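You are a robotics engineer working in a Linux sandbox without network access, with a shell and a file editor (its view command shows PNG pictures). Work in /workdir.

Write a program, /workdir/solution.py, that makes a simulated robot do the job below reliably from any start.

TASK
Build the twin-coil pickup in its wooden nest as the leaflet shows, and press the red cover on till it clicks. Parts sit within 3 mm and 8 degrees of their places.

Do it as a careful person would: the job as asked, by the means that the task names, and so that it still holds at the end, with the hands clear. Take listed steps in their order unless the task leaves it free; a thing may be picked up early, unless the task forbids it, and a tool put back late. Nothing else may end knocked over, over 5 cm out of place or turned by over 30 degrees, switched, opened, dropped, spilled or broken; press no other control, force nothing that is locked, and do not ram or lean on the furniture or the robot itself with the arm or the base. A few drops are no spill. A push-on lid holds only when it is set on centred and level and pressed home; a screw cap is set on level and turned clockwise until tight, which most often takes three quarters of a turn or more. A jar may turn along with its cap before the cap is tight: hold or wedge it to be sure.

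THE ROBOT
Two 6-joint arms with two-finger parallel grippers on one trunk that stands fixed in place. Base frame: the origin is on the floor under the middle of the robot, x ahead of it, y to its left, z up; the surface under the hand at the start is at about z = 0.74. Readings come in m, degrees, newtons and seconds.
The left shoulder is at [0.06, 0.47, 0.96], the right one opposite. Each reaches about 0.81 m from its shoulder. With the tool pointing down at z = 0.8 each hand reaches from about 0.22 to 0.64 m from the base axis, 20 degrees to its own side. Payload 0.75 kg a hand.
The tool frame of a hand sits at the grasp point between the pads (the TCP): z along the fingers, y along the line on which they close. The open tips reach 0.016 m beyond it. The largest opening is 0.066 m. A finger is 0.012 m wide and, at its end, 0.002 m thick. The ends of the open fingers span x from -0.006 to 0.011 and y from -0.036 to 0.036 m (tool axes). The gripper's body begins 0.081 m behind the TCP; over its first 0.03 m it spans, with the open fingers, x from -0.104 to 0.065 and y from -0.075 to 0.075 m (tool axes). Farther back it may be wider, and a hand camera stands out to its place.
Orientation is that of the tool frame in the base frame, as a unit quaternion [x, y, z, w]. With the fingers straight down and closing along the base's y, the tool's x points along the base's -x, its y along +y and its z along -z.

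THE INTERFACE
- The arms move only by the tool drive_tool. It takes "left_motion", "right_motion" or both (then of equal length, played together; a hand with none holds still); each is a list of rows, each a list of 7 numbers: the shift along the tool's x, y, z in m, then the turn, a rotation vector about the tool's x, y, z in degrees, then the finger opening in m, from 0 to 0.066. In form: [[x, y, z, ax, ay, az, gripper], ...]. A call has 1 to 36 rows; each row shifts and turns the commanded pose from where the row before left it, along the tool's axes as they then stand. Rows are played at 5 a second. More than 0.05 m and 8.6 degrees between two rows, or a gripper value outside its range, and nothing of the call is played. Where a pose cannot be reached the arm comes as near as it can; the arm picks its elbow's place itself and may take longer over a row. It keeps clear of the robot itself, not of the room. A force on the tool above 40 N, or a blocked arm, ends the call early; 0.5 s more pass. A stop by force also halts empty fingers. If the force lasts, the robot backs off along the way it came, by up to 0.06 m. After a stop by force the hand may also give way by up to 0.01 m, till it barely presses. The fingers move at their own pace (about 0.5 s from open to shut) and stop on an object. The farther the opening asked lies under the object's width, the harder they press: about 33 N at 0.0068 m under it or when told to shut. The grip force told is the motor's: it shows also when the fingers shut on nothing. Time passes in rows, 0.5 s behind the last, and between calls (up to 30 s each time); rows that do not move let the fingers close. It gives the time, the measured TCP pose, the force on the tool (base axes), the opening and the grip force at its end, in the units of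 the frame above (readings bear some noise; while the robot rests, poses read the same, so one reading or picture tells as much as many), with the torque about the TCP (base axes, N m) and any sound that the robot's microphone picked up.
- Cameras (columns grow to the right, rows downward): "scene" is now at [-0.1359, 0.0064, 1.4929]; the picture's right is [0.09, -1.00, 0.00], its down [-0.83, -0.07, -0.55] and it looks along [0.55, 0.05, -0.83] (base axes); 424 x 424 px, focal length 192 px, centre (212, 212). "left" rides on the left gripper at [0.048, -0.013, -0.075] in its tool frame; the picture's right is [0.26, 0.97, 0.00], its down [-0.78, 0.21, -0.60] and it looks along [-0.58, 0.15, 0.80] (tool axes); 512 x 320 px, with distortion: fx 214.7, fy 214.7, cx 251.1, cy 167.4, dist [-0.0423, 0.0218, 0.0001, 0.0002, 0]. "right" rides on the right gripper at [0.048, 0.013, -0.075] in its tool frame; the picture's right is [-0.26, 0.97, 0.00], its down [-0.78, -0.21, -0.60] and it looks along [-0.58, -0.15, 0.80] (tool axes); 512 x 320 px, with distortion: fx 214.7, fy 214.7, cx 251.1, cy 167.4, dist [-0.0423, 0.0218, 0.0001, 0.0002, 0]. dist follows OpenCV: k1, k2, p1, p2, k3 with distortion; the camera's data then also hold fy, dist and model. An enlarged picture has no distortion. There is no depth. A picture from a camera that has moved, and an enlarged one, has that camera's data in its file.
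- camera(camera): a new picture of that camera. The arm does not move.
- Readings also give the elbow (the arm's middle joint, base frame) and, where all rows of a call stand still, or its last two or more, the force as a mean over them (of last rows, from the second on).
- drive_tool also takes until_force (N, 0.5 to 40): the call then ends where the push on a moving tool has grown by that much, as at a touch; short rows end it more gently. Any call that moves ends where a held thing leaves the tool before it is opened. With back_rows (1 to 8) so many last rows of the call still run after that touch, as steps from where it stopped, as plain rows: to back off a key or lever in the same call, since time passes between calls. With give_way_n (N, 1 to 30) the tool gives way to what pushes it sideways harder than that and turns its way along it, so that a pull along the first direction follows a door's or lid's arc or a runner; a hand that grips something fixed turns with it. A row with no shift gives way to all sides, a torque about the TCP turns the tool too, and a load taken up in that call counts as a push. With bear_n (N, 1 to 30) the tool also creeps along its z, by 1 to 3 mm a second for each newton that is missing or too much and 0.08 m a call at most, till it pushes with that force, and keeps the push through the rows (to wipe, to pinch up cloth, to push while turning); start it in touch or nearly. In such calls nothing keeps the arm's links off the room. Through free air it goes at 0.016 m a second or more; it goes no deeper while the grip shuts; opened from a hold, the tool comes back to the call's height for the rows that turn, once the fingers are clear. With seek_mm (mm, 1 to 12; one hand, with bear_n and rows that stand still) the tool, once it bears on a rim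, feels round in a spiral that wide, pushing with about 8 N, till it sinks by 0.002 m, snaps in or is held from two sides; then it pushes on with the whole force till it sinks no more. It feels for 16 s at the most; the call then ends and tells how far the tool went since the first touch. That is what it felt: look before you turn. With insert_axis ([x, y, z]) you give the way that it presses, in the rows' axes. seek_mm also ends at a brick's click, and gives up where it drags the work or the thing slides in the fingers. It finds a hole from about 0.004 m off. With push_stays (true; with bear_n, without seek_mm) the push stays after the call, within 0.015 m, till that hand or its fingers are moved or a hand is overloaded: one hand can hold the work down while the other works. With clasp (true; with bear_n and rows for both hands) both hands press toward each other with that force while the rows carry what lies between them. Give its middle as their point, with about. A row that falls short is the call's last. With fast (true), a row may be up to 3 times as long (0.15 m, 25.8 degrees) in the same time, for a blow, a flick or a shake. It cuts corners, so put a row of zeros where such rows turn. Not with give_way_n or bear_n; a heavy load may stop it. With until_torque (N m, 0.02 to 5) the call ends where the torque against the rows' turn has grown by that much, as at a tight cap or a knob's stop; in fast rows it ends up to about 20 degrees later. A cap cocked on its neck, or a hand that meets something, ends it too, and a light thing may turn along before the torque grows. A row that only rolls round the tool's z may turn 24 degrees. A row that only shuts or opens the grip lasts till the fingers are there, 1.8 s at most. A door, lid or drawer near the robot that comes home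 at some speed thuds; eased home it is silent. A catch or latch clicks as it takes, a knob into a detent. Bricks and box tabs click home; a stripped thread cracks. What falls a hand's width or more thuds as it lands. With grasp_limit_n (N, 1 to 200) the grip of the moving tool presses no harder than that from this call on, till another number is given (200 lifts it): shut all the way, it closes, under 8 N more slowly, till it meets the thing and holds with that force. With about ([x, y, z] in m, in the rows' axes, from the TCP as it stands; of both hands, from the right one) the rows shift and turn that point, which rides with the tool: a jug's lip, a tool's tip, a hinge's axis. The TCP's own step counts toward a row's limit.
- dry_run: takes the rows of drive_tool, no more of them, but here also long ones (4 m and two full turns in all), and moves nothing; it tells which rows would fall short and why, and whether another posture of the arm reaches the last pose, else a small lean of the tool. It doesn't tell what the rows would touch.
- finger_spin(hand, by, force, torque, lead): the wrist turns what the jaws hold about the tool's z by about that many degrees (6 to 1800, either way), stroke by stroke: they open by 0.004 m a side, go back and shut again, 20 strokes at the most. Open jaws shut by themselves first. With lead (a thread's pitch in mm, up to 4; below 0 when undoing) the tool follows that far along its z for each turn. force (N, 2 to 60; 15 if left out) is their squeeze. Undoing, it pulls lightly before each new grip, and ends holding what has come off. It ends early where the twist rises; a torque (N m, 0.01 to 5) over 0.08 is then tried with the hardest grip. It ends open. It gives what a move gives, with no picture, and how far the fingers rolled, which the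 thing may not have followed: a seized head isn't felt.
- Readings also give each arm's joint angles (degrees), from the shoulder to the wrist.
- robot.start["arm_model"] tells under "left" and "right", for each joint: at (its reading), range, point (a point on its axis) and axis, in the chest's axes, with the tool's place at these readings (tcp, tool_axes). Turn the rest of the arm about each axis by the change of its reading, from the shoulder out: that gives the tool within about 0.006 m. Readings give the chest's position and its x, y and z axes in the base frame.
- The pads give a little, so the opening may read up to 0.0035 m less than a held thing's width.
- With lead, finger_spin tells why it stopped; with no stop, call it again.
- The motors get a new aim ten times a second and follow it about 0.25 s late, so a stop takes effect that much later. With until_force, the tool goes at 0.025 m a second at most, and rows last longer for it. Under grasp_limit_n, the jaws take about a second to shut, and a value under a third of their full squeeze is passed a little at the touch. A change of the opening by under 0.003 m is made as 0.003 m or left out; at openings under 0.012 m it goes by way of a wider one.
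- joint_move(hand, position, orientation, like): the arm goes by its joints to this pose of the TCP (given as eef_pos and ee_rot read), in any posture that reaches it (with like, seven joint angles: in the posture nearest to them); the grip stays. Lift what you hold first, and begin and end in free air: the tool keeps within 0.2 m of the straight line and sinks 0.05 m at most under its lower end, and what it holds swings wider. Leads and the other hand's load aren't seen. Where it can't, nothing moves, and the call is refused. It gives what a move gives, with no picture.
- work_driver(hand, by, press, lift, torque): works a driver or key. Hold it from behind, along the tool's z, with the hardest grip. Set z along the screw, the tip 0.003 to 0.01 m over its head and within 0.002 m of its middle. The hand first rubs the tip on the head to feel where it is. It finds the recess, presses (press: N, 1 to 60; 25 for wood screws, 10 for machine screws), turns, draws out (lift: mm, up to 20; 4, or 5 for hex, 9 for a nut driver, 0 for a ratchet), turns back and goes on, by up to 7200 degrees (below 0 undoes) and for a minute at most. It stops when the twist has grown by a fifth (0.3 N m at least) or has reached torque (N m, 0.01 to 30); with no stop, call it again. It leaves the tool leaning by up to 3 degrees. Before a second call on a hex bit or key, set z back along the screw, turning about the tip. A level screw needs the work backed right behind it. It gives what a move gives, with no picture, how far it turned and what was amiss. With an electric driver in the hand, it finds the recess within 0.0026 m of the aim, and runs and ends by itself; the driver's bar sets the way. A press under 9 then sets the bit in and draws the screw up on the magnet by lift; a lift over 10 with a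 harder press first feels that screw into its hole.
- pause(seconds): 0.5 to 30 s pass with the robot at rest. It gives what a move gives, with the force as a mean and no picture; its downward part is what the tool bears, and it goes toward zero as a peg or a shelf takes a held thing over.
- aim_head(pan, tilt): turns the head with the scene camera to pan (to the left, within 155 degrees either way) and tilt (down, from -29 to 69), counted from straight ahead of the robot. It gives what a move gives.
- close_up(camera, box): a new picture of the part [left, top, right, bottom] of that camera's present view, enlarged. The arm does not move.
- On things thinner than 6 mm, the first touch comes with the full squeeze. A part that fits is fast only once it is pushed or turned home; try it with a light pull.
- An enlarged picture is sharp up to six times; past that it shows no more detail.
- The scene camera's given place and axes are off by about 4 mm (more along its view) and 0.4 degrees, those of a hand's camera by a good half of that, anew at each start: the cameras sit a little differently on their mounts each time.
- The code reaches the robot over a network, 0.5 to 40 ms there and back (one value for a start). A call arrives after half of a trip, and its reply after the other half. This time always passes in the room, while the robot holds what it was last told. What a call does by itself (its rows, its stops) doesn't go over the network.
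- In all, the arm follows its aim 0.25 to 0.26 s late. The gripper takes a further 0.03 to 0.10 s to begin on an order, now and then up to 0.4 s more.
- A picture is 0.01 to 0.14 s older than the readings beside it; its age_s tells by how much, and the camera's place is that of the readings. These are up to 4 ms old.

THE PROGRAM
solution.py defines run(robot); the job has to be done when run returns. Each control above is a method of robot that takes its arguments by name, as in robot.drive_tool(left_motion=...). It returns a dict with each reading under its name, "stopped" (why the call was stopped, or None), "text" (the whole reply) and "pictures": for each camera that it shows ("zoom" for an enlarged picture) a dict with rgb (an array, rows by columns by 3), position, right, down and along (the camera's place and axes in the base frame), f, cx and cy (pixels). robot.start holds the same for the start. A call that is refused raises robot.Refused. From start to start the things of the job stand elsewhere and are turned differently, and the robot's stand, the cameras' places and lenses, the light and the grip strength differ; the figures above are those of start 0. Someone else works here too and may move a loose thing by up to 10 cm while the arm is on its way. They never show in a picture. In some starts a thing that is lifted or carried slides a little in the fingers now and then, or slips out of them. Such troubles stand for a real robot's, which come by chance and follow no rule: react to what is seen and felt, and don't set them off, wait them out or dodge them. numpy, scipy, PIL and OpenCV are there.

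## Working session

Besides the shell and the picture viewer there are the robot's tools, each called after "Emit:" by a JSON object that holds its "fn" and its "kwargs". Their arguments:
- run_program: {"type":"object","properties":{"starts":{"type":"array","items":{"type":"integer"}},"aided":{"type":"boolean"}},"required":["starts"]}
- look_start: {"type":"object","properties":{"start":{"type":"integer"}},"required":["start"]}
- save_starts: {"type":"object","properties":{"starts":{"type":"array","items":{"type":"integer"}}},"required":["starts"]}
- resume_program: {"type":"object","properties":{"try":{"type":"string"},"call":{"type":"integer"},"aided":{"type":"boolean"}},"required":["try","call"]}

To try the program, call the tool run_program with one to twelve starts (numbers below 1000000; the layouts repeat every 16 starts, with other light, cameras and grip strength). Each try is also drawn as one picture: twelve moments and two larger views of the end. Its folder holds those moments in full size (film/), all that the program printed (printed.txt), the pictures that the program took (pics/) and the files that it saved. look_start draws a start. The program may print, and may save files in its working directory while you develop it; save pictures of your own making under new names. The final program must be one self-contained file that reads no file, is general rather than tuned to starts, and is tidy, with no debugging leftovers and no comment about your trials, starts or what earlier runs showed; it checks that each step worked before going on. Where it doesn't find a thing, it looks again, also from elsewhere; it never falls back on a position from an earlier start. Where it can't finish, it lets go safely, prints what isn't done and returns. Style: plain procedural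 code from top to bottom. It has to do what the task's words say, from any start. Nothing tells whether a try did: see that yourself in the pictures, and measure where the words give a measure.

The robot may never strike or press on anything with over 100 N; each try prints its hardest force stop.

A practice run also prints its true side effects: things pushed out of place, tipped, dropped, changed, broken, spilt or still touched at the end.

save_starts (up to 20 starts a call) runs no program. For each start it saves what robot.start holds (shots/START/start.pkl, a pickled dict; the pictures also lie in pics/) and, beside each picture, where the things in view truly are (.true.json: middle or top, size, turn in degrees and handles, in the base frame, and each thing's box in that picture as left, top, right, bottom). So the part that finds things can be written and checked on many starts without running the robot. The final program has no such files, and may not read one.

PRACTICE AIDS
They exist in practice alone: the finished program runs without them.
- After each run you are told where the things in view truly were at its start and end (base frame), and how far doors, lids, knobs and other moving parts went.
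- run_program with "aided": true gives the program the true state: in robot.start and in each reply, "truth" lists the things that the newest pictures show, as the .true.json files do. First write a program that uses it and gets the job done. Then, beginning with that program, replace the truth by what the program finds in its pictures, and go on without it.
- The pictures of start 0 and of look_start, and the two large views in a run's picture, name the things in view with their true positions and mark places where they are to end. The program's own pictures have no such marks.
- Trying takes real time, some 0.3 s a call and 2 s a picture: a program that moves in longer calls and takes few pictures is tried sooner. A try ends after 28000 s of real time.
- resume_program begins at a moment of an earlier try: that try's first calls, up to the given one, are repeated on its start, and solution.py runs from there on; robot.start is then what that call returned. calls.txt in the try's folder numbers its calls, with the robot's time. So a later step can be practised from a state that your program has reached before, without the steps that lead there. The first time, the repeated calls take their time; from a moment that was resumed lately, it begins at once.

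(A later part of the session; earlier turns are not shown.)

```bash
cd /workdir && cat src/h_work.py
```

```text
# ---------------------------------------------------------------- keeping track of the loose parts
# A find's worth says how well it is borne out. A mirage is a find that the hand's camera did not confirm.

SURE = 0.75


def twins(things, thing):
    return [t for t in things if t["kind"] == thing["kind"] and np.linalg.norm(middle(t) - middle(thing)) < 9 * MM]


def forget(job, *things):
    job["things"] = [t for t in job["things"] if all(t is not thing for thing in things)]


def missing(job, kind):
    """How many parts of this kind are neither built in nor known to lie about."""
    return len(SEATS[kind]) - sum(t["kind"] == kind for t in job["things"] + job["built"])


def note_things(job, view):
    """Adds the loose parts that a view shows. Where there are too many of a kind, the doubtful ones go."""
    found = detect(tinted(job, view), job["nest"], fixed_solids(job))
    trace("survey", view, solids_of(found), np.eye(4))
    for thing in found:
        if all(t["worth"] < thing["worth"] for t in twins(job["things"] + job["mirages"], thing)):
            forget(job, *twins(job["things"], thing))
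            job["things"].append(thing)
    for thing in sorted(job["things"], key=lambda t: t["worth"]):
        if thing["worth"] < SURE and missing(job, thing["kind"]) < 0:
            log("dropped doubtful", thing["kind"], middle(thing) / MM, thing["worth"])
            forget(job, thing)


def survey(job):
    """Looks over the whole kit with the scene camera. Of what was known, it keeps only what is hidden from there."""
    for arm in job["arms"].values():
        park(arm)
    known, job["things"] = job["things"], []
    for x, y in lattice([-0.12, 0.17], [-0.08, 0.07]):
        note_things(job, scene_view(job, apply(job["nest"], lattice([x - 0.18, x + 0.18], [y - 0.1, y + 0.1], [0]))))
    screens, eye = planes_of(all_solids(job)), job["scene pose"][:3, 3]
    for thing in known:
        if missing(job, thing["kind"]) > 0 and not twins(job["things"], thing) and hidden(middle(thing)[None], eye, screens, 0)[0]:
            job["things"].append(thing)
    log("survey", [(t["kind"][:3], np.round(middle(t) / MM).astype(int).tolist(), round(float(t["worth"]), 2)) for t in job["things"]])


def look_down(job, point):
    """Notes what a hand's camera shows from as nearly over a point as it can get."""
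    hand = "left" if point[1] > 0 else "right"
    arm = call_up(job, hand)
    inward = unit(np.array([0.06, 0.47 * SIDE[hand], point[2]]) - point)
    for back in np.arange(0, 0.3, 0.03):
        poses = viewpoints(arm, point + back * inward, 0.19)
        if poses:
            arm["opening"] = OPEN
            travel(job, arm, min(poses, key=lambda T: posture_cost(arm, T)), 0.03)
            note_things(job, hand_view(arm))
            return


def search_by_hand(job, done):
    """Looks behind the cover and then over the rest of the mat, until done tells that it is enough."""
    spots = [middle(t) + [0.03, 0, 0] for t in job["things"] if t["kind"] == "cover"]
    for x, y in [(0.17, -0.12), (0.03, -0.12), (-0.13, -0.12), (0, 0), (0.22, 0.05), (0.08, 0.12), (-0.1, 0.12), (-0.17, 0)]:
        spots.append(apply(job["nest"], (x, y, 0)))
    for spot in spots:
        if done():
            return
        look_down(job, spot)
        log("by hand", spot / MM, len(job["things"]))


def surroundings(kind, pose, margin):
    return (apply(pose, part_points(kind))[:, None] + lattice([-margin, margin], [-margin, margin], [0])).reshape(-1, 3)


# ---------------------------------------------------------------- picking

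def hover(job, arm, tool):
    """Goes to where the hand is clear above a pose, even if it arrives a little off."""
    height = max(0, overlap(job, widen(height_map(job), 5 * MM), apply(tool, hand_points(arm["opening"]))))
    return travel(job, arm, shift(z=max(height + 11 * MM, 18 * MM)) @ tool)


def check_thing(job, arm, thing):
    """Measures a loose part with the hand's camera. Tells whether it is there."""
    kind, screens = thing["kind"], all_solids(job, thing)
    view = hand_view(arm, surroundings(kind, thing["pose"], 0.02))
    flat = kind == "pole" or thing["worth"] > 1 or (tilt_of(thing["pose"]) < DEG and kind != "base")
    spread = FLAT * [1, 1, 1.5, 1, 1, 0.01 if kind == "pole" and upright(thing) else 1] if flat else TILTED
    pose, share = measure(view, kind, thing["pose"], spread, 6 * MM, screens, (-0.06, 0, 0.06))
    trace("check_" + kind, view, [(SHAPES[kind], np.eye(4))], pose, share, screens, prior=thing["pose"])
    log("check", kind, share, tw(inverse(thing["pose"]) @ pose))
    thing["pose"] = pose
    return share > 0.5


def grip(job, arm, plan, goal):
    """Lowers the open fingers round a part, anew if they go too deep, and shuts them. Tells whether they hold it."""
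    hold = plan["hold"]
    short = lower(arm, goal, TIP)
    for _ in range(2):
        if short < -1.6 * MM and hover(job, arm, goal):
            short = lower(arm, goal, TIP)
    before = miss(arm, goal, TIP)  # DEBUG
    if short < 2.5 * MM:
        set_fingers(arm, 0)
    log("grip", short / MM, "width", arm["width"] / MM, before[:3] / MM, miss(arm, goal, TIP) / SMALL)
    if short >= 2.5 * MM or not -min(4.5 * MM, 0.7 * hold["width"]) < arm["width"] - hold["width"] < (3 + 3 * hold["rough"]) * MM:
        set_fingers(arm, plan["opening"])
        return False
    off = to_twist(shift(*-TIP) @ inverse(tool_pose(arm)) @ goal @ shift(*TIP)) * [1, 0, 1, 0, 1, 0]
    pose = shift(*TIP) @ to_pose(off) @ shift(*-TIP) @ inverse(hold["tool"])
    arm["held"] = {"kind": plan["thing"]["kind"], "pose": pose, "width": arm["width"], "from": goal @ inverse(hold["tool"])}
    return True


def pick(job, arm, plan):
    """Takes the plan's part, unless it lies otherwise than planned. Tells whether the hand now holds it."""
    thing, doubted = plan["thing"], dict(plan["thing"])
    arm["opening"] = plan["opening"]
    expected = thing["pose"] @ plan["aspect"] @ plan["hold"]["tool"]
    if hover(job, arm, expected):
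        if not check_thing(job, arm, thing):
            forget(job, thing)
            job["mirages"].append(dict(doubted, worth=min(doubted["worth"] + 0.1, SURE)))
            survey(job)
        else:
            goal = thing["pose"] @ plan["aspect"] @ plan["hold"]["tool"]
            if np.abs(to_twist(inverse(expected) @ goal) / SMALL).max() < 4 and grip(job, arm, plan, goal):
                forget(job, thing)
                return True
    arm["failed"].append(expected)
    return False


def holds(arm):
    return arm["width"] > max(0.5 * arm["held"]["width"], arm["held"]["width"] - 8 * MM)


def let_go(arm, extra):
    set_fingers(arm, min(OPEN, arm["held"]["width"] + extra + 2 * MM))
    arm["held"] = None
    rise(arm, 0.035)


def put_down(job, arm, target):
    """Sets the held part down loose."""
    held = arm["held"]
    goal = target @ inverse(held["pose"])
    if travel(job, arm, shift(z=0.014) @ goal):
        lower(arm, shift(z=-MM) @ goal, TIP)
    kept = holds(arm)
    log("put down", kept, miss(arm, goal, TIP) / SMALL, arm["width"] / MM)
    trace("aside_" + held["kind"], hand_view(arm, surroundings(held["kind"], target, 0.02)), [(SHAPES[held["kind"]], held["pose"])], tool_pose(arm))
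    let_go(arm, 0.012)
    if kept:
        job["things"].append({"kind": held["kind"], "pose": target, "worth": 1.0})
    else:
        survey(job)


def touch(job, arm, tool):
    """Sets the shut fingertips down at this pose. Tells whether they got there."""
    arm["opening"] = 0
    return travel(job, arm, shift(z=0.014) @ tool) and np.isfinite(lower(arm, shift(z=-0.02) @ tool, TIP))


def drag(job, arm, plan):
    """Slides a part over the mat with the fingertips, and looks where it went."""
    if touch(job, arm, plan["tool"]):
        start = arm["command"]
        drive(arm, [backward(arm["hand"], shift(*part * plan["way"]) @ start) for part in np.linspace(0, 1, 14)])
    log("dragged", miss(arm, shift(*plan["way"]) @ plan["tool"], TIP) / SMALL)
    rise(arm, 0.035)
    forget(job, plan["thing"])
    survey(job)


# ---------------------------------------------------------------- fitting the parts together

IN_HAND = np.array([2 * MM, 0.5 * MM, 1 * MM, 0.02, 0.06, 0.02])
IN_SEAT = np.array([1 * MM, 1 * MM, 0.4 * MM, 0.003, 0.003, 0.015])
ON_SEAT = np.array([3 * MM, 3 * MM, 4 * MM, 0.04, 0.08, 0.06])
TAKERS = {"base": "nest", "magnet": "base", "coil": "base", "pole": "coil", "cover": "nest"}
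ENTERED = {"base": 2.6, "magnet": 3.5, "coil": 9.5, "pole": 10.0, "cover": 9.0}  # mm above its seat from where a part is in
SEATED = {"base": 2.0, "magnet": 2.0, "coil": 2.0, "pole": 4.0, "cover": 0.6}  # and from where it is home
ON_RIM = 2.6  # mm above its seat from where the cover rides on the base's rim
PECKS = [(0, 0), (0, 0), (0, 0), (0, 0.8), (0, -0.8), (0.9, 0), (-0.9, 0), (0, 0)]  # mm beside the aim, try after try


def check_held(arm, view):
    """Measures how the part sits in the fingers."""
    held = arm["held"]
    pinch = shift(*apply(inverse(held["pose"]), TIP))
    group = [(SHAPES[held["kind"]], inverse(pinch))]
    expected = view["tool"] @ held["pose"] @ pinch
    pose, share, _ = locate(view, group, expected, IN_HAND, 3 * MM)
    for slide in (0, 4, 8) if share < 0.7 else ():
        other = locate(view, group, expected @ shift(z=-slide * MM), 3 * IN_HAND, 8 * MM)
        if other[1] > share + 0.1:
            pose, share, _ = other
    trace("held_" + held["kind"], view, group, pose, share, prior=expected)
    log("held", share, tw(inverse(expected) @ pose))
    if share > 0.4:
        held["pose"] = inverse(view["tool"]) @ pose @ inverse(pinch)


def seat_shift(job, view, kind, pose):
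    """How the thing that takes a part at this pose stands, against where it should."""
    stack = [{"kind": "nest", "pose": job["nest"]}] + job["built"]
    taker = min([t for t in stack if t["kind"] == TAKERS[kind]], key=lambda t: distance(t["pose"], pose))
    group = [(SHAPES[taker["kind"]], np.eye(4))]
    screens = solids_of([t for t in stack if t is not taker]) + [(SHAPES[kind], pose)]
    seen, share, _ = locate(view, group, taker["pose"], IN_SEAT, 2 * MM, screens=screens)
    trace("seat_" + taker["kind"], view, group, seen, share, screens, prior=taker["pose"])
    log("seat", taker["kind"], share, tw(inverse(taker["pose"]) @ seen))
    return seen @ inverse(taker["pose"]) if share > 0.4 else np.eye(4)


def insert(job, arm, seat):
    """Lowers the held part into its seat, lifting it and looking again if it catches. Tells whether it went in."""
    held, kind = arm["held"], arm["held"]["kind"]
    above = shift(z=DEPTHS[kind] + (18 if kind == "cover" else 12) * MM) @ seat
    attempt = -1  # DEBUG
    for x, y in PECKS:
        attempt += 1  # DEBUG
        if not travel(job, arm, above @ inverse(held["pose"])) or not holds(arm):
            return False
        view = hand_view(arm, np.vstack([surroundings(kind, seat, 0.02), surroundings(kind, above, 0)]))
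        check_held(arm, view)
        target = seat_shift(job, view, kind, view["tool"] @ held["pose"]) @ seat @ shift(x * MM, y * MM)
        foot, to_tool = held["pose"][:3, 3], inverse(held["pose"])
        goal = target @ to_tool
        stop = min(hand_stop(job, widen(height_map(job), MM), goal, arm["width"]), DEPTHS[kind] / 2)
        if kind == "magnet":  # it dips one end into the slot, and slides that up to the slot's end
            lower(arm, target @ shift(2 * MM, 0, 2.3 * MM) @ to_tool, foot)
            goal = target @ shift(x=-1.2 * MM) @ to_tool
            nudge(arm, miss(arm, goal, foot) * [1, 1, 0, 0, 0, 0], foot)
        short = stop + lower(arm, shift(z=stop) @ goal, foot)
        log("insert", kind, attempt, "short", short / MM, "stop", stop / MM, "width", arm["width"] / MM)
        trace("down_" + kind, hand_view(arm, surroundings(kind, target, 0.02)), [(SHAPES[kind], held["pose"])], tool_pose(arm))
        if short < ENTERED[kind] * MM:
            return True
    return False


def shines(view, pose, seat):
    """Whether a pole's top is brighter than the coil round its seat; an empty hole is darker."""
    top, ring = apply(pose, arc(0, 0, 21.2, 2)[:, :3]), apply(seat, arc(0, 0, 14, 8)[:, :3])
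    bright = np.median(sample(view["colour"], project(view, np.array([top, ring]))[0])[..., 0], axis=1)
    return bright[0] > 1.3 * bright[1]


def check_seat(job, arm, kind, seat):
    """Measures a part against the thing that takes it, from two sides. Returns its pose, or None if it is not there."""
    group, screens, prior = [(SHAPES[kind], np.eye(4))], fixed_solids(job), np.diag(ON_SEAT ** -2)
    depth, slope = DEPTHS[kind], DEPTHS[kind] / (max(SIZES[kind][0], 72) * MM)
    starts = [seat, seat @ shift(z=depth)] + [seat @ shift(z=depth / 2) @ turn(1, s * slope) for s in (1, -1)]
    above, weight, pull = tool_pose(arm), prior, np.zeros(6)
    arm["opening"] = OPEN
    for step in (0.0, 0.02) if kind == "pole" else (0.02, -0.025):
        follow(arm, straight(arm, tool_pose(arm), shift(z=0.01) @ above @ shift(y=step * SIDE[arm["hand"]])), rest=2)
        view = hand_view(arm, surroundings(kind, seat, 0.02))
        view["pose"] = inverse(seat_shift(job, view, kind, seat)) @ view["pose"]
        guesses = starts + [search(view, group, start, 4 * MM, screens=screens, keep=1)[0] for start in starts]
        fits = [fit(view, group, seat, ON_SEAT, guess, screens) for guess in guesses]
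        fits = [f for f in fits if f[1] > 0.5 and (kind != "pole" or shines(view, f[0], seat))]
        trace("none_" + kind, view, group, seat, 0, screens, prior=seat) if not fits else 0
        if fits:
            pose, share, information = max(fits, key=lambda f: f[1])
            trace("after_" + kind, view, group, pose, share, screens, prior=seat)
            log("after", kind, share, tw(inverse(seat) @ pose))
            weight, pull = weight + information, pull + (information + prior) @ to_twist(inverse(seat) @ pose)
            if kind == "pole":
                break
    return seat @ to_pose(np.linalg.solve(weight, pull)) if pull.any() else None


def proudness(kind, pose, seat):
    """How far, in mm, the higher end of a part stands above its seat."""
    half = SIZES[kind][0] / 2 * MM
    return np.inf if pose is None else apply(inverse(seat) @ pose, [(-half, 0, 0), (half, 0, 0)])[:, 2].max() / MM


def clicked(arm):
    return "snap" in arm["heard"] or "click" in arm["heard"]


def close_cover(job, arm, pose, seat):
    """Rubs the cover off the base's rim if it rides there, and presses it till it clicks. Returns its pose then."""
    for spot in lattice([0, 0, 0, -38, 38], [0], [SIZES["cover"][2]]) * MM:
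        height = proudness("cover", pose, seat)
        if clicked(arm) or height > ENTERED["cover"]:
            break
        touching = touch(job, arm, fingertip_pose(arm, apply(pose, spot)))
        if touching and height > ON_RIM:
            log("rub")
            rub(arm)
        elif touching:
            for force in (10, 18, 26):
                log("press", force, clicked(arm))
                if clicked(arm) or not bear_down(arm, force):
                    break
        rise(arm, 0.035)
        pose = check_seat(job, arm, "cover", seat)
        log("SEATED cover", proudness("cover", pose, seat), pose is not None and tw(inverse(seat) @ pose))
    return pose


def fit_part(job, arm, plan):
    """Brings the held part to its seat and sees whether it sits there."""
    kind, seat = plan["thing"]["kind"], job["nest"] @ plan["seat"]
    arm["heard"] = ""
    if not insert(job, arm, plan["target"] @ turn(1, -3 * DEG * (kind == "magnet"))) and holds(arm):
        arm["failed"].append(plan["target"] @ plan["hold"]["tool"])
        put_down(job, arm, arm["held"]["from"])
        return
    near = np.linalg.norm((tool_pose(arm) @ arm["held"]["pose"] - seat)[:2, 3]) < 0.02
    let_go(arm, RELEASE)
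    pose = check_seat(job, arm, kind, seat) if near else None
    log("SEATED", kind, proudness(kind, pose, seat), pose is not None and tw(inverse(seat) @ pose))
    if kind == "cover":
        pose = close_cover(job, arm, pose, seat)
    if proudness(kind, pose, seat) < SEATED[kind] or (kind == "cover" and clicked(arm)):
        job["built"].append({"kind": kind, "pose": seat})
    elif pose is None:
        survey(job)
    else:
        job["things"].append({"kind": kind, "pose": pose, "worth": 2.0})


def empty_seats(job, kind):
    filled = [t["pose"] for t in job["built"] if t["kind"] == kind]
    return [seat for seat in SEATS[kind] if all(distance(job["nest"] @ seat, T) > 3 * MM for T in filled)]


def fill_seats(job, kind):
    """One step of the leaflet. Tells whether it is done."""
    fruitless = 0
    for _ in range(2 * len(SEATS[kind]) + 14):
        seats = empty_seats(job, kind)
        if not seats or fruitless == 2:
            break
        checkpoint(job)
        plan = make_plan(job, kind, seats)
        if not plan:
            fruitless += 1
            survey(job)
            search_by_hand(job, lambda: make_plan(job, kind, seats))
            continue
        fruitless = 0
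        arm = call_up(job, plan["hand"])
        if "way" in plan:
            drag(job, arm, plan)
            continue
        log("PLAN", plan["thing"]["kind"], np.round(middle(plan["thing"]) / MM), plan["hand"], plan["hold"]["tag"], "cost", plan["cost"], "aside" if plan["seat"] is None else plan["seat"][:2, 3] / MM)
        if not pick(job, arm, plan):
            continue
        if plan["seat"] is None:
            put_down(job, arm, plan["target"])
        else:
            fit_part(job, arm, plan)
    return not empty_seats(job, kind)


def prepare(job):
    """Finds the kit and its parts and learns the arms' errors. Returns what is amiss, or None."""
    for arm in job["arms"].values():
        park(arm)
    if not find_kit(job):
        return "the nest was not found"
    log("nest", tw(job["nest"]))
    survey(job)
    for hand in SIDE:
        if not any(calibrate(job, call_up(job, hand), away) for away in (0.215, 0.24)):
            return f"the {hand} hand's camera could not make out the kit"
    search_by_hand(job, lambda: all(missing(job, kind) <= 0 for kind in SEATS))
    return None


def build(job):
    """Takes the leaflet's steps in their order. Returns what is amiss, or None."""
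    for kind in SEATS:
        if not fill_seats(job, kind):
            return f"a {kind} could not be found, grasped or fitted"
    return None


def withdraw(job):
    """Sets down whatever is still held and takes the hands away."""
    for arm in job["arms"].values():
        with suppress(job["robot"].Refused):
            if arm["held"]:
                put_down(job, arm, arm["held"]["from"])
            park(arm)


def run(robot):
    robot = Spy(robot)  # DEBUG
    job = {"robot": robot, "arms": {hand: new_arm(robot, hand) for hand in SIDE}, "things": [], "mirages": [], "built": []}
    try:
        amiss = prepare(job) or build(job)
    except robot.Refused as refusal:
        amiss = f"the robot refused a call ({refusal})"
    withdraw(job)
    if amiss:
        built = [t["kind"] for t in job["built"]]
        left = [f"{kind} x {len(seats) - built.count(kind)}" for kind, seats in SEATS.items() if built.count(kind) < len(seats)]
        print(f"Not done, because {amiss}. Still to fit: {', '.join(left)}.")
    else:
        print("The pickup is built and its cover is pressed home.")
```

```bash
cd /workdir && cat src/a_geom.py src/b_shapes.py src/c_move.py
```

```text
"""Builds the twin-coil pickup: base, two magnets, two coils, eight pole pieces and the cover.

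Things are found by colour and measured by fitting their edges to the pictures. The hand cameras
also teach the program where the fingers truly are. Lengths are in m, poses are 4 x 4 matrices.
"""
from contextlib import suppress
from functools import lru_cache

import cv2
import numpy as np
from scipy import ndimage
from scipy.optimize import least_squares, linprog
from scipy.spatial.transform import Rotation

MM = 0.001
DEG = np.pi / 180
TABLE = 0.74
OPEN = 0.066
SIDE = {"left": 1.0, "right": -1.0}
OTHER = {"left": "right", "right": "left"}


# ---------------------------------------------------------------- poses

def shift(x=0.0, y=0.0, z=0.0):
    T = np.eye(4)
    T[:3, 3] = x, y, z
    return T


def turn(axis, angle):
    """Rotation about axis 0, 1 or 2."""
    T = np.eye(4)
    i, j = (axis + 1) % 3, (axis + 2) % 3
    T[i, i] = T[j, j] = np.cos(angle)
    T[j, i] = np.sin(angle)
    T[i, j] = -T[j, i]
    return T


def inverse(T):
    U = np.eye(4)
    U[:3, :3] = T[:3, :3].T
    U[:3, 3] = -T[:3, 3] @ T[:3, :3]
    return U


def to_pose(twist):
    """Pose from a shift and a rotation vector."""
    T = shift(*twist[:3])
    T[:3, :3] = cv2.Rodrigues(np.array(twist[3:], float))[0]
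    return T


def to_twist(T):
    return np.r_[T[:3, 3], Rotation.from_matrix(T[:3, :3]).as_rotvec()]


def apply(T, points):
    return np.asarray(points) @ T[:3, :3].T + T[:3, 3]


def unit(v):
    return v / (np.linalg.norm(v, axis=-1, keepdims=True) + 1e-12)


def lattice(*axes):
    """Every combination of the values, one to a row."""
    return np.stack(np.meshgrid(*axes), axis=-1).reshape(-1, len(axes))


def yaw_of(T):
    return np.arctan2(T[1, 0], T[0, 0])


def tilt_of(T):
    return np.arccos(np.clip(T[2, 2], -1, 1))


def distance(A, B):
    return np.linalg.norm(A[:3, 3] - B[:3, 3])


# ---------------------------------------------------------------- the arms' kinematics

ELBOW_OFFSET, UPPER_ARM, FOREARM, HAND = 0.05955, 0.3, 0.3, 0.1997


def joint_frames(hand, q):
    """The frame behind each of the six joints, and last that of the tool."""
    s = -SIDE[hand]
    links = [shift(0.06, 0.47 * SIDE[hand], 0.96) @ turn(2, s * q[0]), turn(1, q[1]),
             shift(ELBOW_OFFSET, 0, UPPER_ARM) @ turn(1, q[2]), shift(z=FOREARM) @ turn(2, s * q[3]),
             turn(1, q[4]), turn(2, s * q[5]), shift(z=HAND)]
    frames = links[:1]
    for link in links[1:]:
        frames.append(frames[-1] @ link)
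    return frames


def forward(hand, q):
    return joint_frames(hand, q)[-1]


def backward(hand, T, reach=0.605):
    """Joint angles for a tool pose. If that is out of reach, the wrist keeps its height and stays short of it."""
    s = -SIDE[hand]
    w = T[:3, 3] - HAND * T[:3, 2] - [0.06, 0.47 * SIDE[hand], 0.96]
    w[:2] *= min(1, np.sqrt(reach ** 2 - w[2] ** 2) / np.linalg.norm(w[:2]))
    a, b, d = np.hypot(ELBOW_OFFSET, UPPER_ARM), FOREARM, np.linalg.norm(w)
    crank = np.arctan2(ELBOW_OFFSET, UPPER_ARM)
    waist = np.arctan2(w[1], w[0])
    shoulder = np.arccos(w[2] / d) - np.arccos((a * a + d * d - b * b) / (2 * a * d)) - crank
    elbow = np.pi - np.arccos((a * a + b * b - d * d) / (2 * a * b)) + crank
    M = (turn(2, waist) @ turn(1, shoulder + elbow))[:3, :3].T @ T[:3, :3]
    return np.array([s * waist, shoulder, elbow, s * np.arctan2(M[1, 2], M[0, 2]),
                     np.arccos(np.clip(M[2, 2], -1, 1)), s * np.arctan2(M[2, 1], -M[2, 0])])


# ---------------------------------------------------------------- shapes of the things
# A shape has its origin in the middle of its underside and x along its length. It is made of
# edges (rows of point, tangent, and the normal of a face that must look at the camera),
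# boxes (low and high corner) and upright rods (x, y, foot, top, radius). Sizes are given in mm.

def line(a, b, facing=(0, 0, 1), count=None):
    a, b = np.array(a, float), np.array(b, float)
    count = count or max(1, int(np.linalg.norm(b - a) / 2.5))
    t = (np.arange(count)[:, None] + 0.5) / count
    return np.hstack([(a + t * (b - a)) * MM, np.tile(unit(b - a), (count, 1)), np.tile(facing, (count, 1))])


def arc(x, y, z, radius, start=0, end=360, count=12, foot=False):
    a = (start + (end - start) * (np.arange(count) + 0.5) / count) * DEG
    out = np.c_[np.cos(a), np.sin(a), 0 * a]
    facing = out if foot else np.tile([0, 0, 1], (count, 1))
    return np.hstack([([x, y, z] + radius * out) * MM, np.cross([0, 0, 1], out), facing])


def outline(length, width, radius, z, x=0.0, y=0.0, foot=0):
    """A rounded rectangle: a top edge, or the foot of an outer (1) or inner (-1) wall."""
    a, b = length / 2 - radius, width / 2 - radius
    edges = []
    for s in (1, -1):
        edges.append(line((x - a, y + s * width / 2, z), (x + a, y + s * width / 2, z), (0, s * foot, not foot)))
        if b > 1:
            edges.append(line((x + s * length / 2, y - b, z), (x + s * length / 2, y + b, z), (s * foot, 0, not foot)))
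    for k, (sx, sy) in enumerate([(1, 1), (-1, 1), (-1, -1), (1, -1)] if radius else []):
        edges.append(arc(x + sx * a, y + sy * b, z, radius, 90 * k, 90 * k + 90, 2 + int(radius / 1.8), foot))
    return np.vstack(edges)


def block(length, width, radius, foot, top, x=0.0, y=0.0):
    return np.vstack([outline(length, width, radius, top, x, y), outline(length, width, radius, foot, x, y, 1)])


def slab(length, width, radius, foot, top, x=0.0, y=0.0):
    """Boxes that fill a block with rounded corners."""
    insets = [(0.03, 0.76), (0.3, 0.3), (0.76, 0.03)] if radius else [(0, 0)]
    halves = [(length / 2 - a * radius, width / 2 - b * radius) for a, b in insets]
    return [[(x - a, y - b, foot), (x + a, y + b, top)] for a, b in halves]


def shape(edges, boxes, rods=()):
    return {"edges": np.vstack(edges), "boxes": np.reshape(boxes, (-1, 2, 3)) * MM, "rods": np.reshape(rods, (-1, 5)) * MM}


CORNERS = [(1, 1), (1, -1), (-1, 1), (-1, -1)]
HOLES = [-28.5, -9.5, 9.5, 28.5]
ROW, PIN = 11.6, 42.0


def nest_shape():
    a, b, wall, gap, floor, top = 54.9, 28.9, 5.55, 16.25, 14, 18.7
    edges, boxes = [block(140, 90, 6.5, 0.5, floor)], slab(140, 90, 6.5, 0, floor)
    for s, u in CORNERS:
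        boxes += slab(wall, b + wall, 0, 0, top, s * (a + wall / 2), u * (b + wall) / 2)
        boxes += slab(a - gap, wall, 0, 0, top, s * (a + gap) / 2, u * (b + wall / 2))
        edges.append(arc(63 * s, 39 * u, floor + 0.2, 3.1))
        path = np.array([(a, 0), (a, b), (gap, b), (gap, b + wall), (a + wall, b + wall), (a + wall, 0)]) * [s, u]
        for p, q, facing in zip(path, path[1:], [(-s, 0, 0), (0, -u, 0), (-s, 0, 0), (0, u, 0), (s, 0, 0)]):
            edges += [line((*p, top), (*q, top)), line((*p, floor), (*q, floor), facing)]
    return shape(edges, boxes)


def base_shape():
    edges = [block(108, 56, 4.4, 0.4, 2), block(98.6, 46.7, 3.2, 2, 6)]
    boxes = slab(108, 56, 4.4, 0, 2) + slab(98, 9.8, 0, 0, 6)
    for s in (1, -1):
        edges += [outline(73.4, 13.4, 0, 6, 0, s * ROW), outline(73.4, 13.4, 0, 2, 0, s * ROW, -1)]
        boxes += slab(93, 5, 0, 0, 6, 0, s * 20.8) + slab(12.6, 42, 0, 0, 6, s * 43)
    for s, u in CORNERS:
        edges.append(arc(s * PIN, u * ROW, 23.75, 1.1, count=6))
        boxes += slab(2.7, 2.7, 0, 0, 23, s * PIN, u * ROW)
    return shape(edges, boxes, [(s * PIN, u * ROW, 6, 21, 1.9) for s, u in CORNERS])


SHAPES = {
    "nest": nest_shape(),
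    "rack": shape([block(72, 160, 4.7, 0.5, 15)] + [arc(x, y, 15, 5.2) for x in (-20, 20) for y in (-60, -20, 20, 60)],
                  slab(72, 160, 4.7, 0, 15)),
    "rest": shape([block(8, 48, 0, 0.5, 10, x) for x in (-34, 34)] + [block(92, 16, 0, 0.5, 3)],
                  slab(8, 48, 0, 0, 10, -34) + slab(8, 48, 0, 0, 10, 34) + slab(92, 16, 0, 0, 3)),
    "base": base_shape(),
    "magnet": shape([outline(71.3, 11.35, 0, 7.95), outline(71.9, 11.9, 0, 0.5, foot=1)], slab(71.9, 11.9, 0, 0, 7.9)),
    "coil": shape([outline(95.6, 21.6, 10.8, 14)] + [outline(95.9, 21.9, 10.95, z, foot=1) for z in (0.5, 12.8)]
                  + [arc(x, 0, 14, 5.35, count=16) for x in HOLES] + [arc(x, 0, 14, 2.75) for x in (-PIN, PIN)],
                  slab(95.9, 21.9, 10.95, 12.8, 14) + slab(92, 18, 9, 0, 13) + slab(95.9, 21.9, 10.95, 0, 1.2)),
    "pole": shape([arc(0, 0, 21.2, 4.0, count=16), arc(0, 0, 0.8, 4.7, count=12, foot=True)],
                  slab(9.4, 9.4, 4.7, 0, 20.8), [(0, 0, 1.5, 20, 4.7)]),
    "cover": shape([block(104, 51.9, 5.5, 0.5, 28)] + [arc(x, y, 28, 5.55, count=16) for x in HOLES for y in (-ROW, ROW)],
                   slab(104, 51.9, 5.5, 0, 28)),
}
SIZES = {"base": (108, 56, 6), "magnet": (72, 12, 8), "coil": (96, 22, 14), "pole": (9.4, 9.4, 21.2), "cover": (104, 52, 28)}

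# Where the fixtures stand and where the parts belong, seen from the nest, in the leaflet's order.
FIXTURES = {"nest": shift(), "rack": shift(x=0.155), "rest": shift(y=0.117)}
SEATS = {
    "base": [shift(z=0.014)],
    "magnet": [shift(0, y * MM, 0.016) for y in (-ROW, ROW)],
    "coil": [shift(0, y * MM, 0.024) for y in (-ROW, ROW)],
    "pole": [shift(x * MM, y * MM, 0.024) for y in (-ROW, ROW) for x in HOLES],
    "cover": [shift(z=0.016)],
}


def finger_shape(opening):
    """The finger edges that a hand's camera sees, in the tool's frame."""
    edges = []
    for s in (1, -1):
        y, inner, back = s * opening / 2 / MM, (0, -s, -0.07), (0, 0, -1)
        edges += [line((8.7, y + s * 1.55, 16), (14.55, y + s * 15.0, -14), back), line((8.7, y, 16), (-1.3, y, 16), inner, 6),
                  line((8.7, y, 16), (14.55, y + s * 2.85, -14), back), line((-1.3, y, 16), (-11.8, y + s * 2.85, -14), inner)]
    return shape(edges, [])


def finger_planes(opening):
    """The fingers as solids of six planes each, in the tool's frame."""
    y, solids = opening / 2 / MM, []
    for s in (1, -1):
        solids.append([(0, 0, 1, -16), (0, 0, -1, -70), (1, 0, 0.22, -12.2), (-1, 0, 0.35, -6.9),
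                       (0, -s, -0.095, y + 1.5), (0, s, 0.45, -y - 8.75)])
        solids.append([(0.45, 0, 1, 31), (0, 0, -1, -70), (1, 0, 0, -30), (-1, 0, 0, -25), (0, -s, 0, y + 8), (0, s, 0, -y - 26)])
    return np.array(solids) * [1, 1, 1, MM]


# ---------------------------------------------------------------- moving an arm
# An arm is a dict. Its "errors" say how it differs from its readings: six numbers for its stand,
# six for its joints and six for its camera's mount. Each joint sags under its command and trails it.

LOWEST = np.array([-170, -100, 32, -170, 12, -171]) * DEG
HIGHEST = np.array([170, 66.5, 170, 170, 122, 171]) * DEG
SPARE = np.array([3, 2.5, 8, 3, 6, 3]) * DEG
SAG = np.array([0, 0.6, 0, 0.15, 0.2, 0]) * DEG
LAG = np.array([0.15, 1.15, 0.4, 0, 0.1, 0]) * DEG
STIFFNESS = np.array([43, 195, 227, 78, 37, 10])  # N m for each radian
SMALL = np.repeat([MM, DEG], 3)
TIP = np.array([3.7, 0, 16]) * MM


def new_arm(robot, hand):
    arm = {"robot": robot, "hand": hand, "opening": OPEN, "held": None, "errors": np.zeros(18), "heard": "", "failed": []}
    take_reading(arm, robot.start)
    arm["command"] = forward(hand, arm["joints"])
    arm["mount"] = inverse(arm["command"]) @ camera_pose(robot.start["pictures"][hand])
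    return arm


def camera_pose(picture):
    T = shift(*picture["position"])
    T[:3, :3] = Rotation.from_matrix(np.c_[picture["right"], picture["down"], picture["along"]]).as_matrix()
    return T


def take_reading(arm, reply):
    hand = arm["hand"]
    T = shift(*reply[hand + "_eef_pos"])
    T[:3, :3] = Rotation.from_quat(reply[hand + "_ee_rot"]).as_matrix()
    arm.update(joints=backward(hand, T), width=reply[hand + "_width"])


def tool_pose(arm, joints=None):
    """Where the tool truly is at these readings."""
    joints = arm["joints"] if joints is None else joints
    return to_pose(arm["errors"][:6]) @ forward(arm["hand"], joints + arm["errors"][6:12])


def joints_for(arm, pose):
    return backward(arm["hand"], inverse(to_pose(arm["errors"][:6])) @ pose, 0.5995) - arm["errors"][6:12]


def room(joints):
    """How far the joint that is nearest to its limit can still go."""
    return min(np.min(joints - LOWEST), np.min(HIGHEST - joints))


def take_stock(arm):
    """After a row that fell short the robot's command is unknown; this sets it to where the hand is."""
    robot, T = arm["robot"], arm["command"]
    with suppress(robot.Refused):
        take_reading(arm, robot.joint_move(hand=arm["hand"], position=T[:3, 3].tolist(),
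                                           orientation=Rotation.from_matrix(T[:3, :3]).as_quat().tolist(),
                                           like=np.insert(arm["joints"] / DEG, 2, 0).tolist()))


def drive(arm, commands, **options):
    """Plays a list of commanded joint angles, rounded as the robot does it. Tells whether all of it ran."""
    rows = []
    for q in commands:
        goal = forward(arm["hand"], np.clip(q, LOWEST - SPARE, HIGHEST + SPARE))
        whole = to_twist(inverse(arm["command"]) @ goal)
        for left in range(1 + int(max(np.linalg.norm(whole[:3]) / 0.048, np.linalg.norm(whole[3:]) / (8.3 * DEG))), 0, -1):
            step = to_twist(inverse(arm["command"]) @ goal) / left
            row = np.r_[np.round(step[:3], 4), np.round(step[3:] / DEG, 1)]
            arm["command"] = arm["command"] @ to_pose(row * [1, 1, 1, DEG, DEG, DEG])
            rows.append(row.tolist() + [round(float(arm["opening"]), 4)])
    for k in range(0, len(rows), 36):
        reply = arm["robot"].drive_tool(**{arm["hand"] + "_motion": rows[k:k + 36]}, **options)
        take_reading(arm, reply)
        arm["heard"] += reply["text"]
        if reply["stopped"] or "out of reach" in reply["text"]:
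            arm["command"] = forward(arm["hand"], arm["joints"])
            if "commanded pose is now the measured one" not in reply["text"]:
                take_stock(arm)
            return False
    return True


def follow(arm, path, rest=0):
    """Takes the joints along a path, each led by its lag."""
    way, before, commands = np.zeros(6), arm["joints"], []
    for q in path:
        way = np.where(np.abs(q - before) > 0.05 * DEG, np.sign(q - before), way)
        commands.append(q - SAG + way * LAG)
        before = q
    return drive(arm, commands + commands[-1:] * rest)


def straight(arm, start, end, stride=0.02):
    """Joint angles along a straight line of the tool."""
    step = to_twist(inverse(start) @ end)
    count = 1 + int(max(np.linalg.norm(step[:3]) / stride, np.linalg.norm(step[3:]) / (6 * DEG)))
    return [joints_for(arm, start @ to_pose(step * (k + 1) / count)) for k in range(count)]


def miss(arm, goal, point):
    """The shift and turn, in the room's axes, that would take a point of the tool to its goal."""
    T = tool_pose(arm)
    return np.r_[apply(goal, point) - apply(T, point), to_twist(goal @ inverse(T))[3:]]


def jacobian(arm, point):
    """How each joint shifts and turns a point of the tool."""
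    frames = joint_frames(arm["hand"], arm["joints"] + arm["errors"][6:12])
    axes = [F[:3, 1] if j in (1, 2, 4) else -SIDE[arm["hand"]] * F[:3, 2] for j, F in enumerate(frames[:6])]
    return np.array([np.r_[np.cross(a, apply(frames[-1], point) - F[:3, 3]), a] for a, F in zip(axes, frames)]).T


def nudge(arm, wanted, point):
    """A small shift and turn of a point of the tool. Waist and elbow stick, so shoulder and wrist make it."""
    weight = 1 / np.array([0.1 * MM, 0.1 * MM, 0.1 * MM, DEG, DEG, 0.2 * DEG])
    step = np.linalg.lstsq(weight[:, None] * jacobian(arm, point) * [0, 1, 0, 1, 1, 1], weight * wanted, rcond=None)[0]
    command = backward(arm["hand"], arm["command"])
    command[1] = max(command[1], arm["joints"][1] - 0.4 * DEG)
    return drive(arm, [command + step] * 2)


def lead(arm):
    """How far the command lies under the tool; it grows when the tool bears on something."""
    return forward(arm["hand"], arm["joints"])[2, 3] - arm["command"][2, 3]


def lower(arm, goal, point, firmness=11 * MM):
    """Feels its way straight down to the goal. Returns how far above it the tool came to rest."""
    heights, drops = [-miss(arm, goal, point)[2]], []
    while heights[-1] > 0.8 * MM and len(drops) < 30:
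        if len(drops) > 1 and heights[-3] - heights[-1] < 0.25 * sum(drops[-2:]) and lead(arm) > firmness:
            break
        drops.append(min(np.clip(0.4 * heights[-1], 2.5 * MM, 4 * MM), max(0.9 * heights[-1], 1.5 * MM)))
        gain = 0.8 if len(drops) == 1 else 0.5
        wanted = gain * np.clip(miss(arm, goal, point), -3 * SMALL, 3 * SMALL) * [1, 1, 0, 0, 0, 1] - [0, 0, drops[-1], 0, 0, 0]
        moved = nudge(arm, wanted, point)
        heights.append(-miss(arm, goal, point)[2])
        log("   step", np.round(miss(arm, goal, point) / SMALL, 1), "lead", lead(arm) / MM)
        if not moved:
            return np.inf
    return heights[-1]


def bear_down(arm, force):
    """Presses straight down with the fingertips, which are in touch already, and eases off again."""
    touch = backward(arm["hand"], arm["command"])
    flex = -force * jacobian(arm, TIP)[2] / STIFFNESS
    return drive(arm, [touch + part * flex for part in np.r_[np.linspace(0, 1, 9), 1, 1, 1, 1, np.linspace(1, 0, 6)]])


def rub(arm):
    """Circles the fingertips on what they rest on; farther sideways, because the arm is softer that way."""
    start, waist = arm["command"], joint_frames(arm["hand"], arm["joints"])[0]
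    phase = np.linspace(0, 5 * np.pi, 36)
    size = np.minimum(1, np.minimum(phase, phase[::-1]) / 1.5)[:, None] * MM
    offsets = size * np.c_[-4 * np.cos(phase), 8 * np.sin(phase), 0 * phase] @ waist[:3, :3].T
    return drive(arm, [backward(arm["hand"], shift(*offset) @ start) for offset in offsets])


def rise(arm, height):
    here = tool_pose(arm)
    return follow(arm, straight(arm, here, shift(z=height) @ here, 0.01))


def set_fingers(arm, opening, **options):
    arm["opening"] = opening
    return drive(arm, [backward(arm["hand"], arm["command"])], **options)
```

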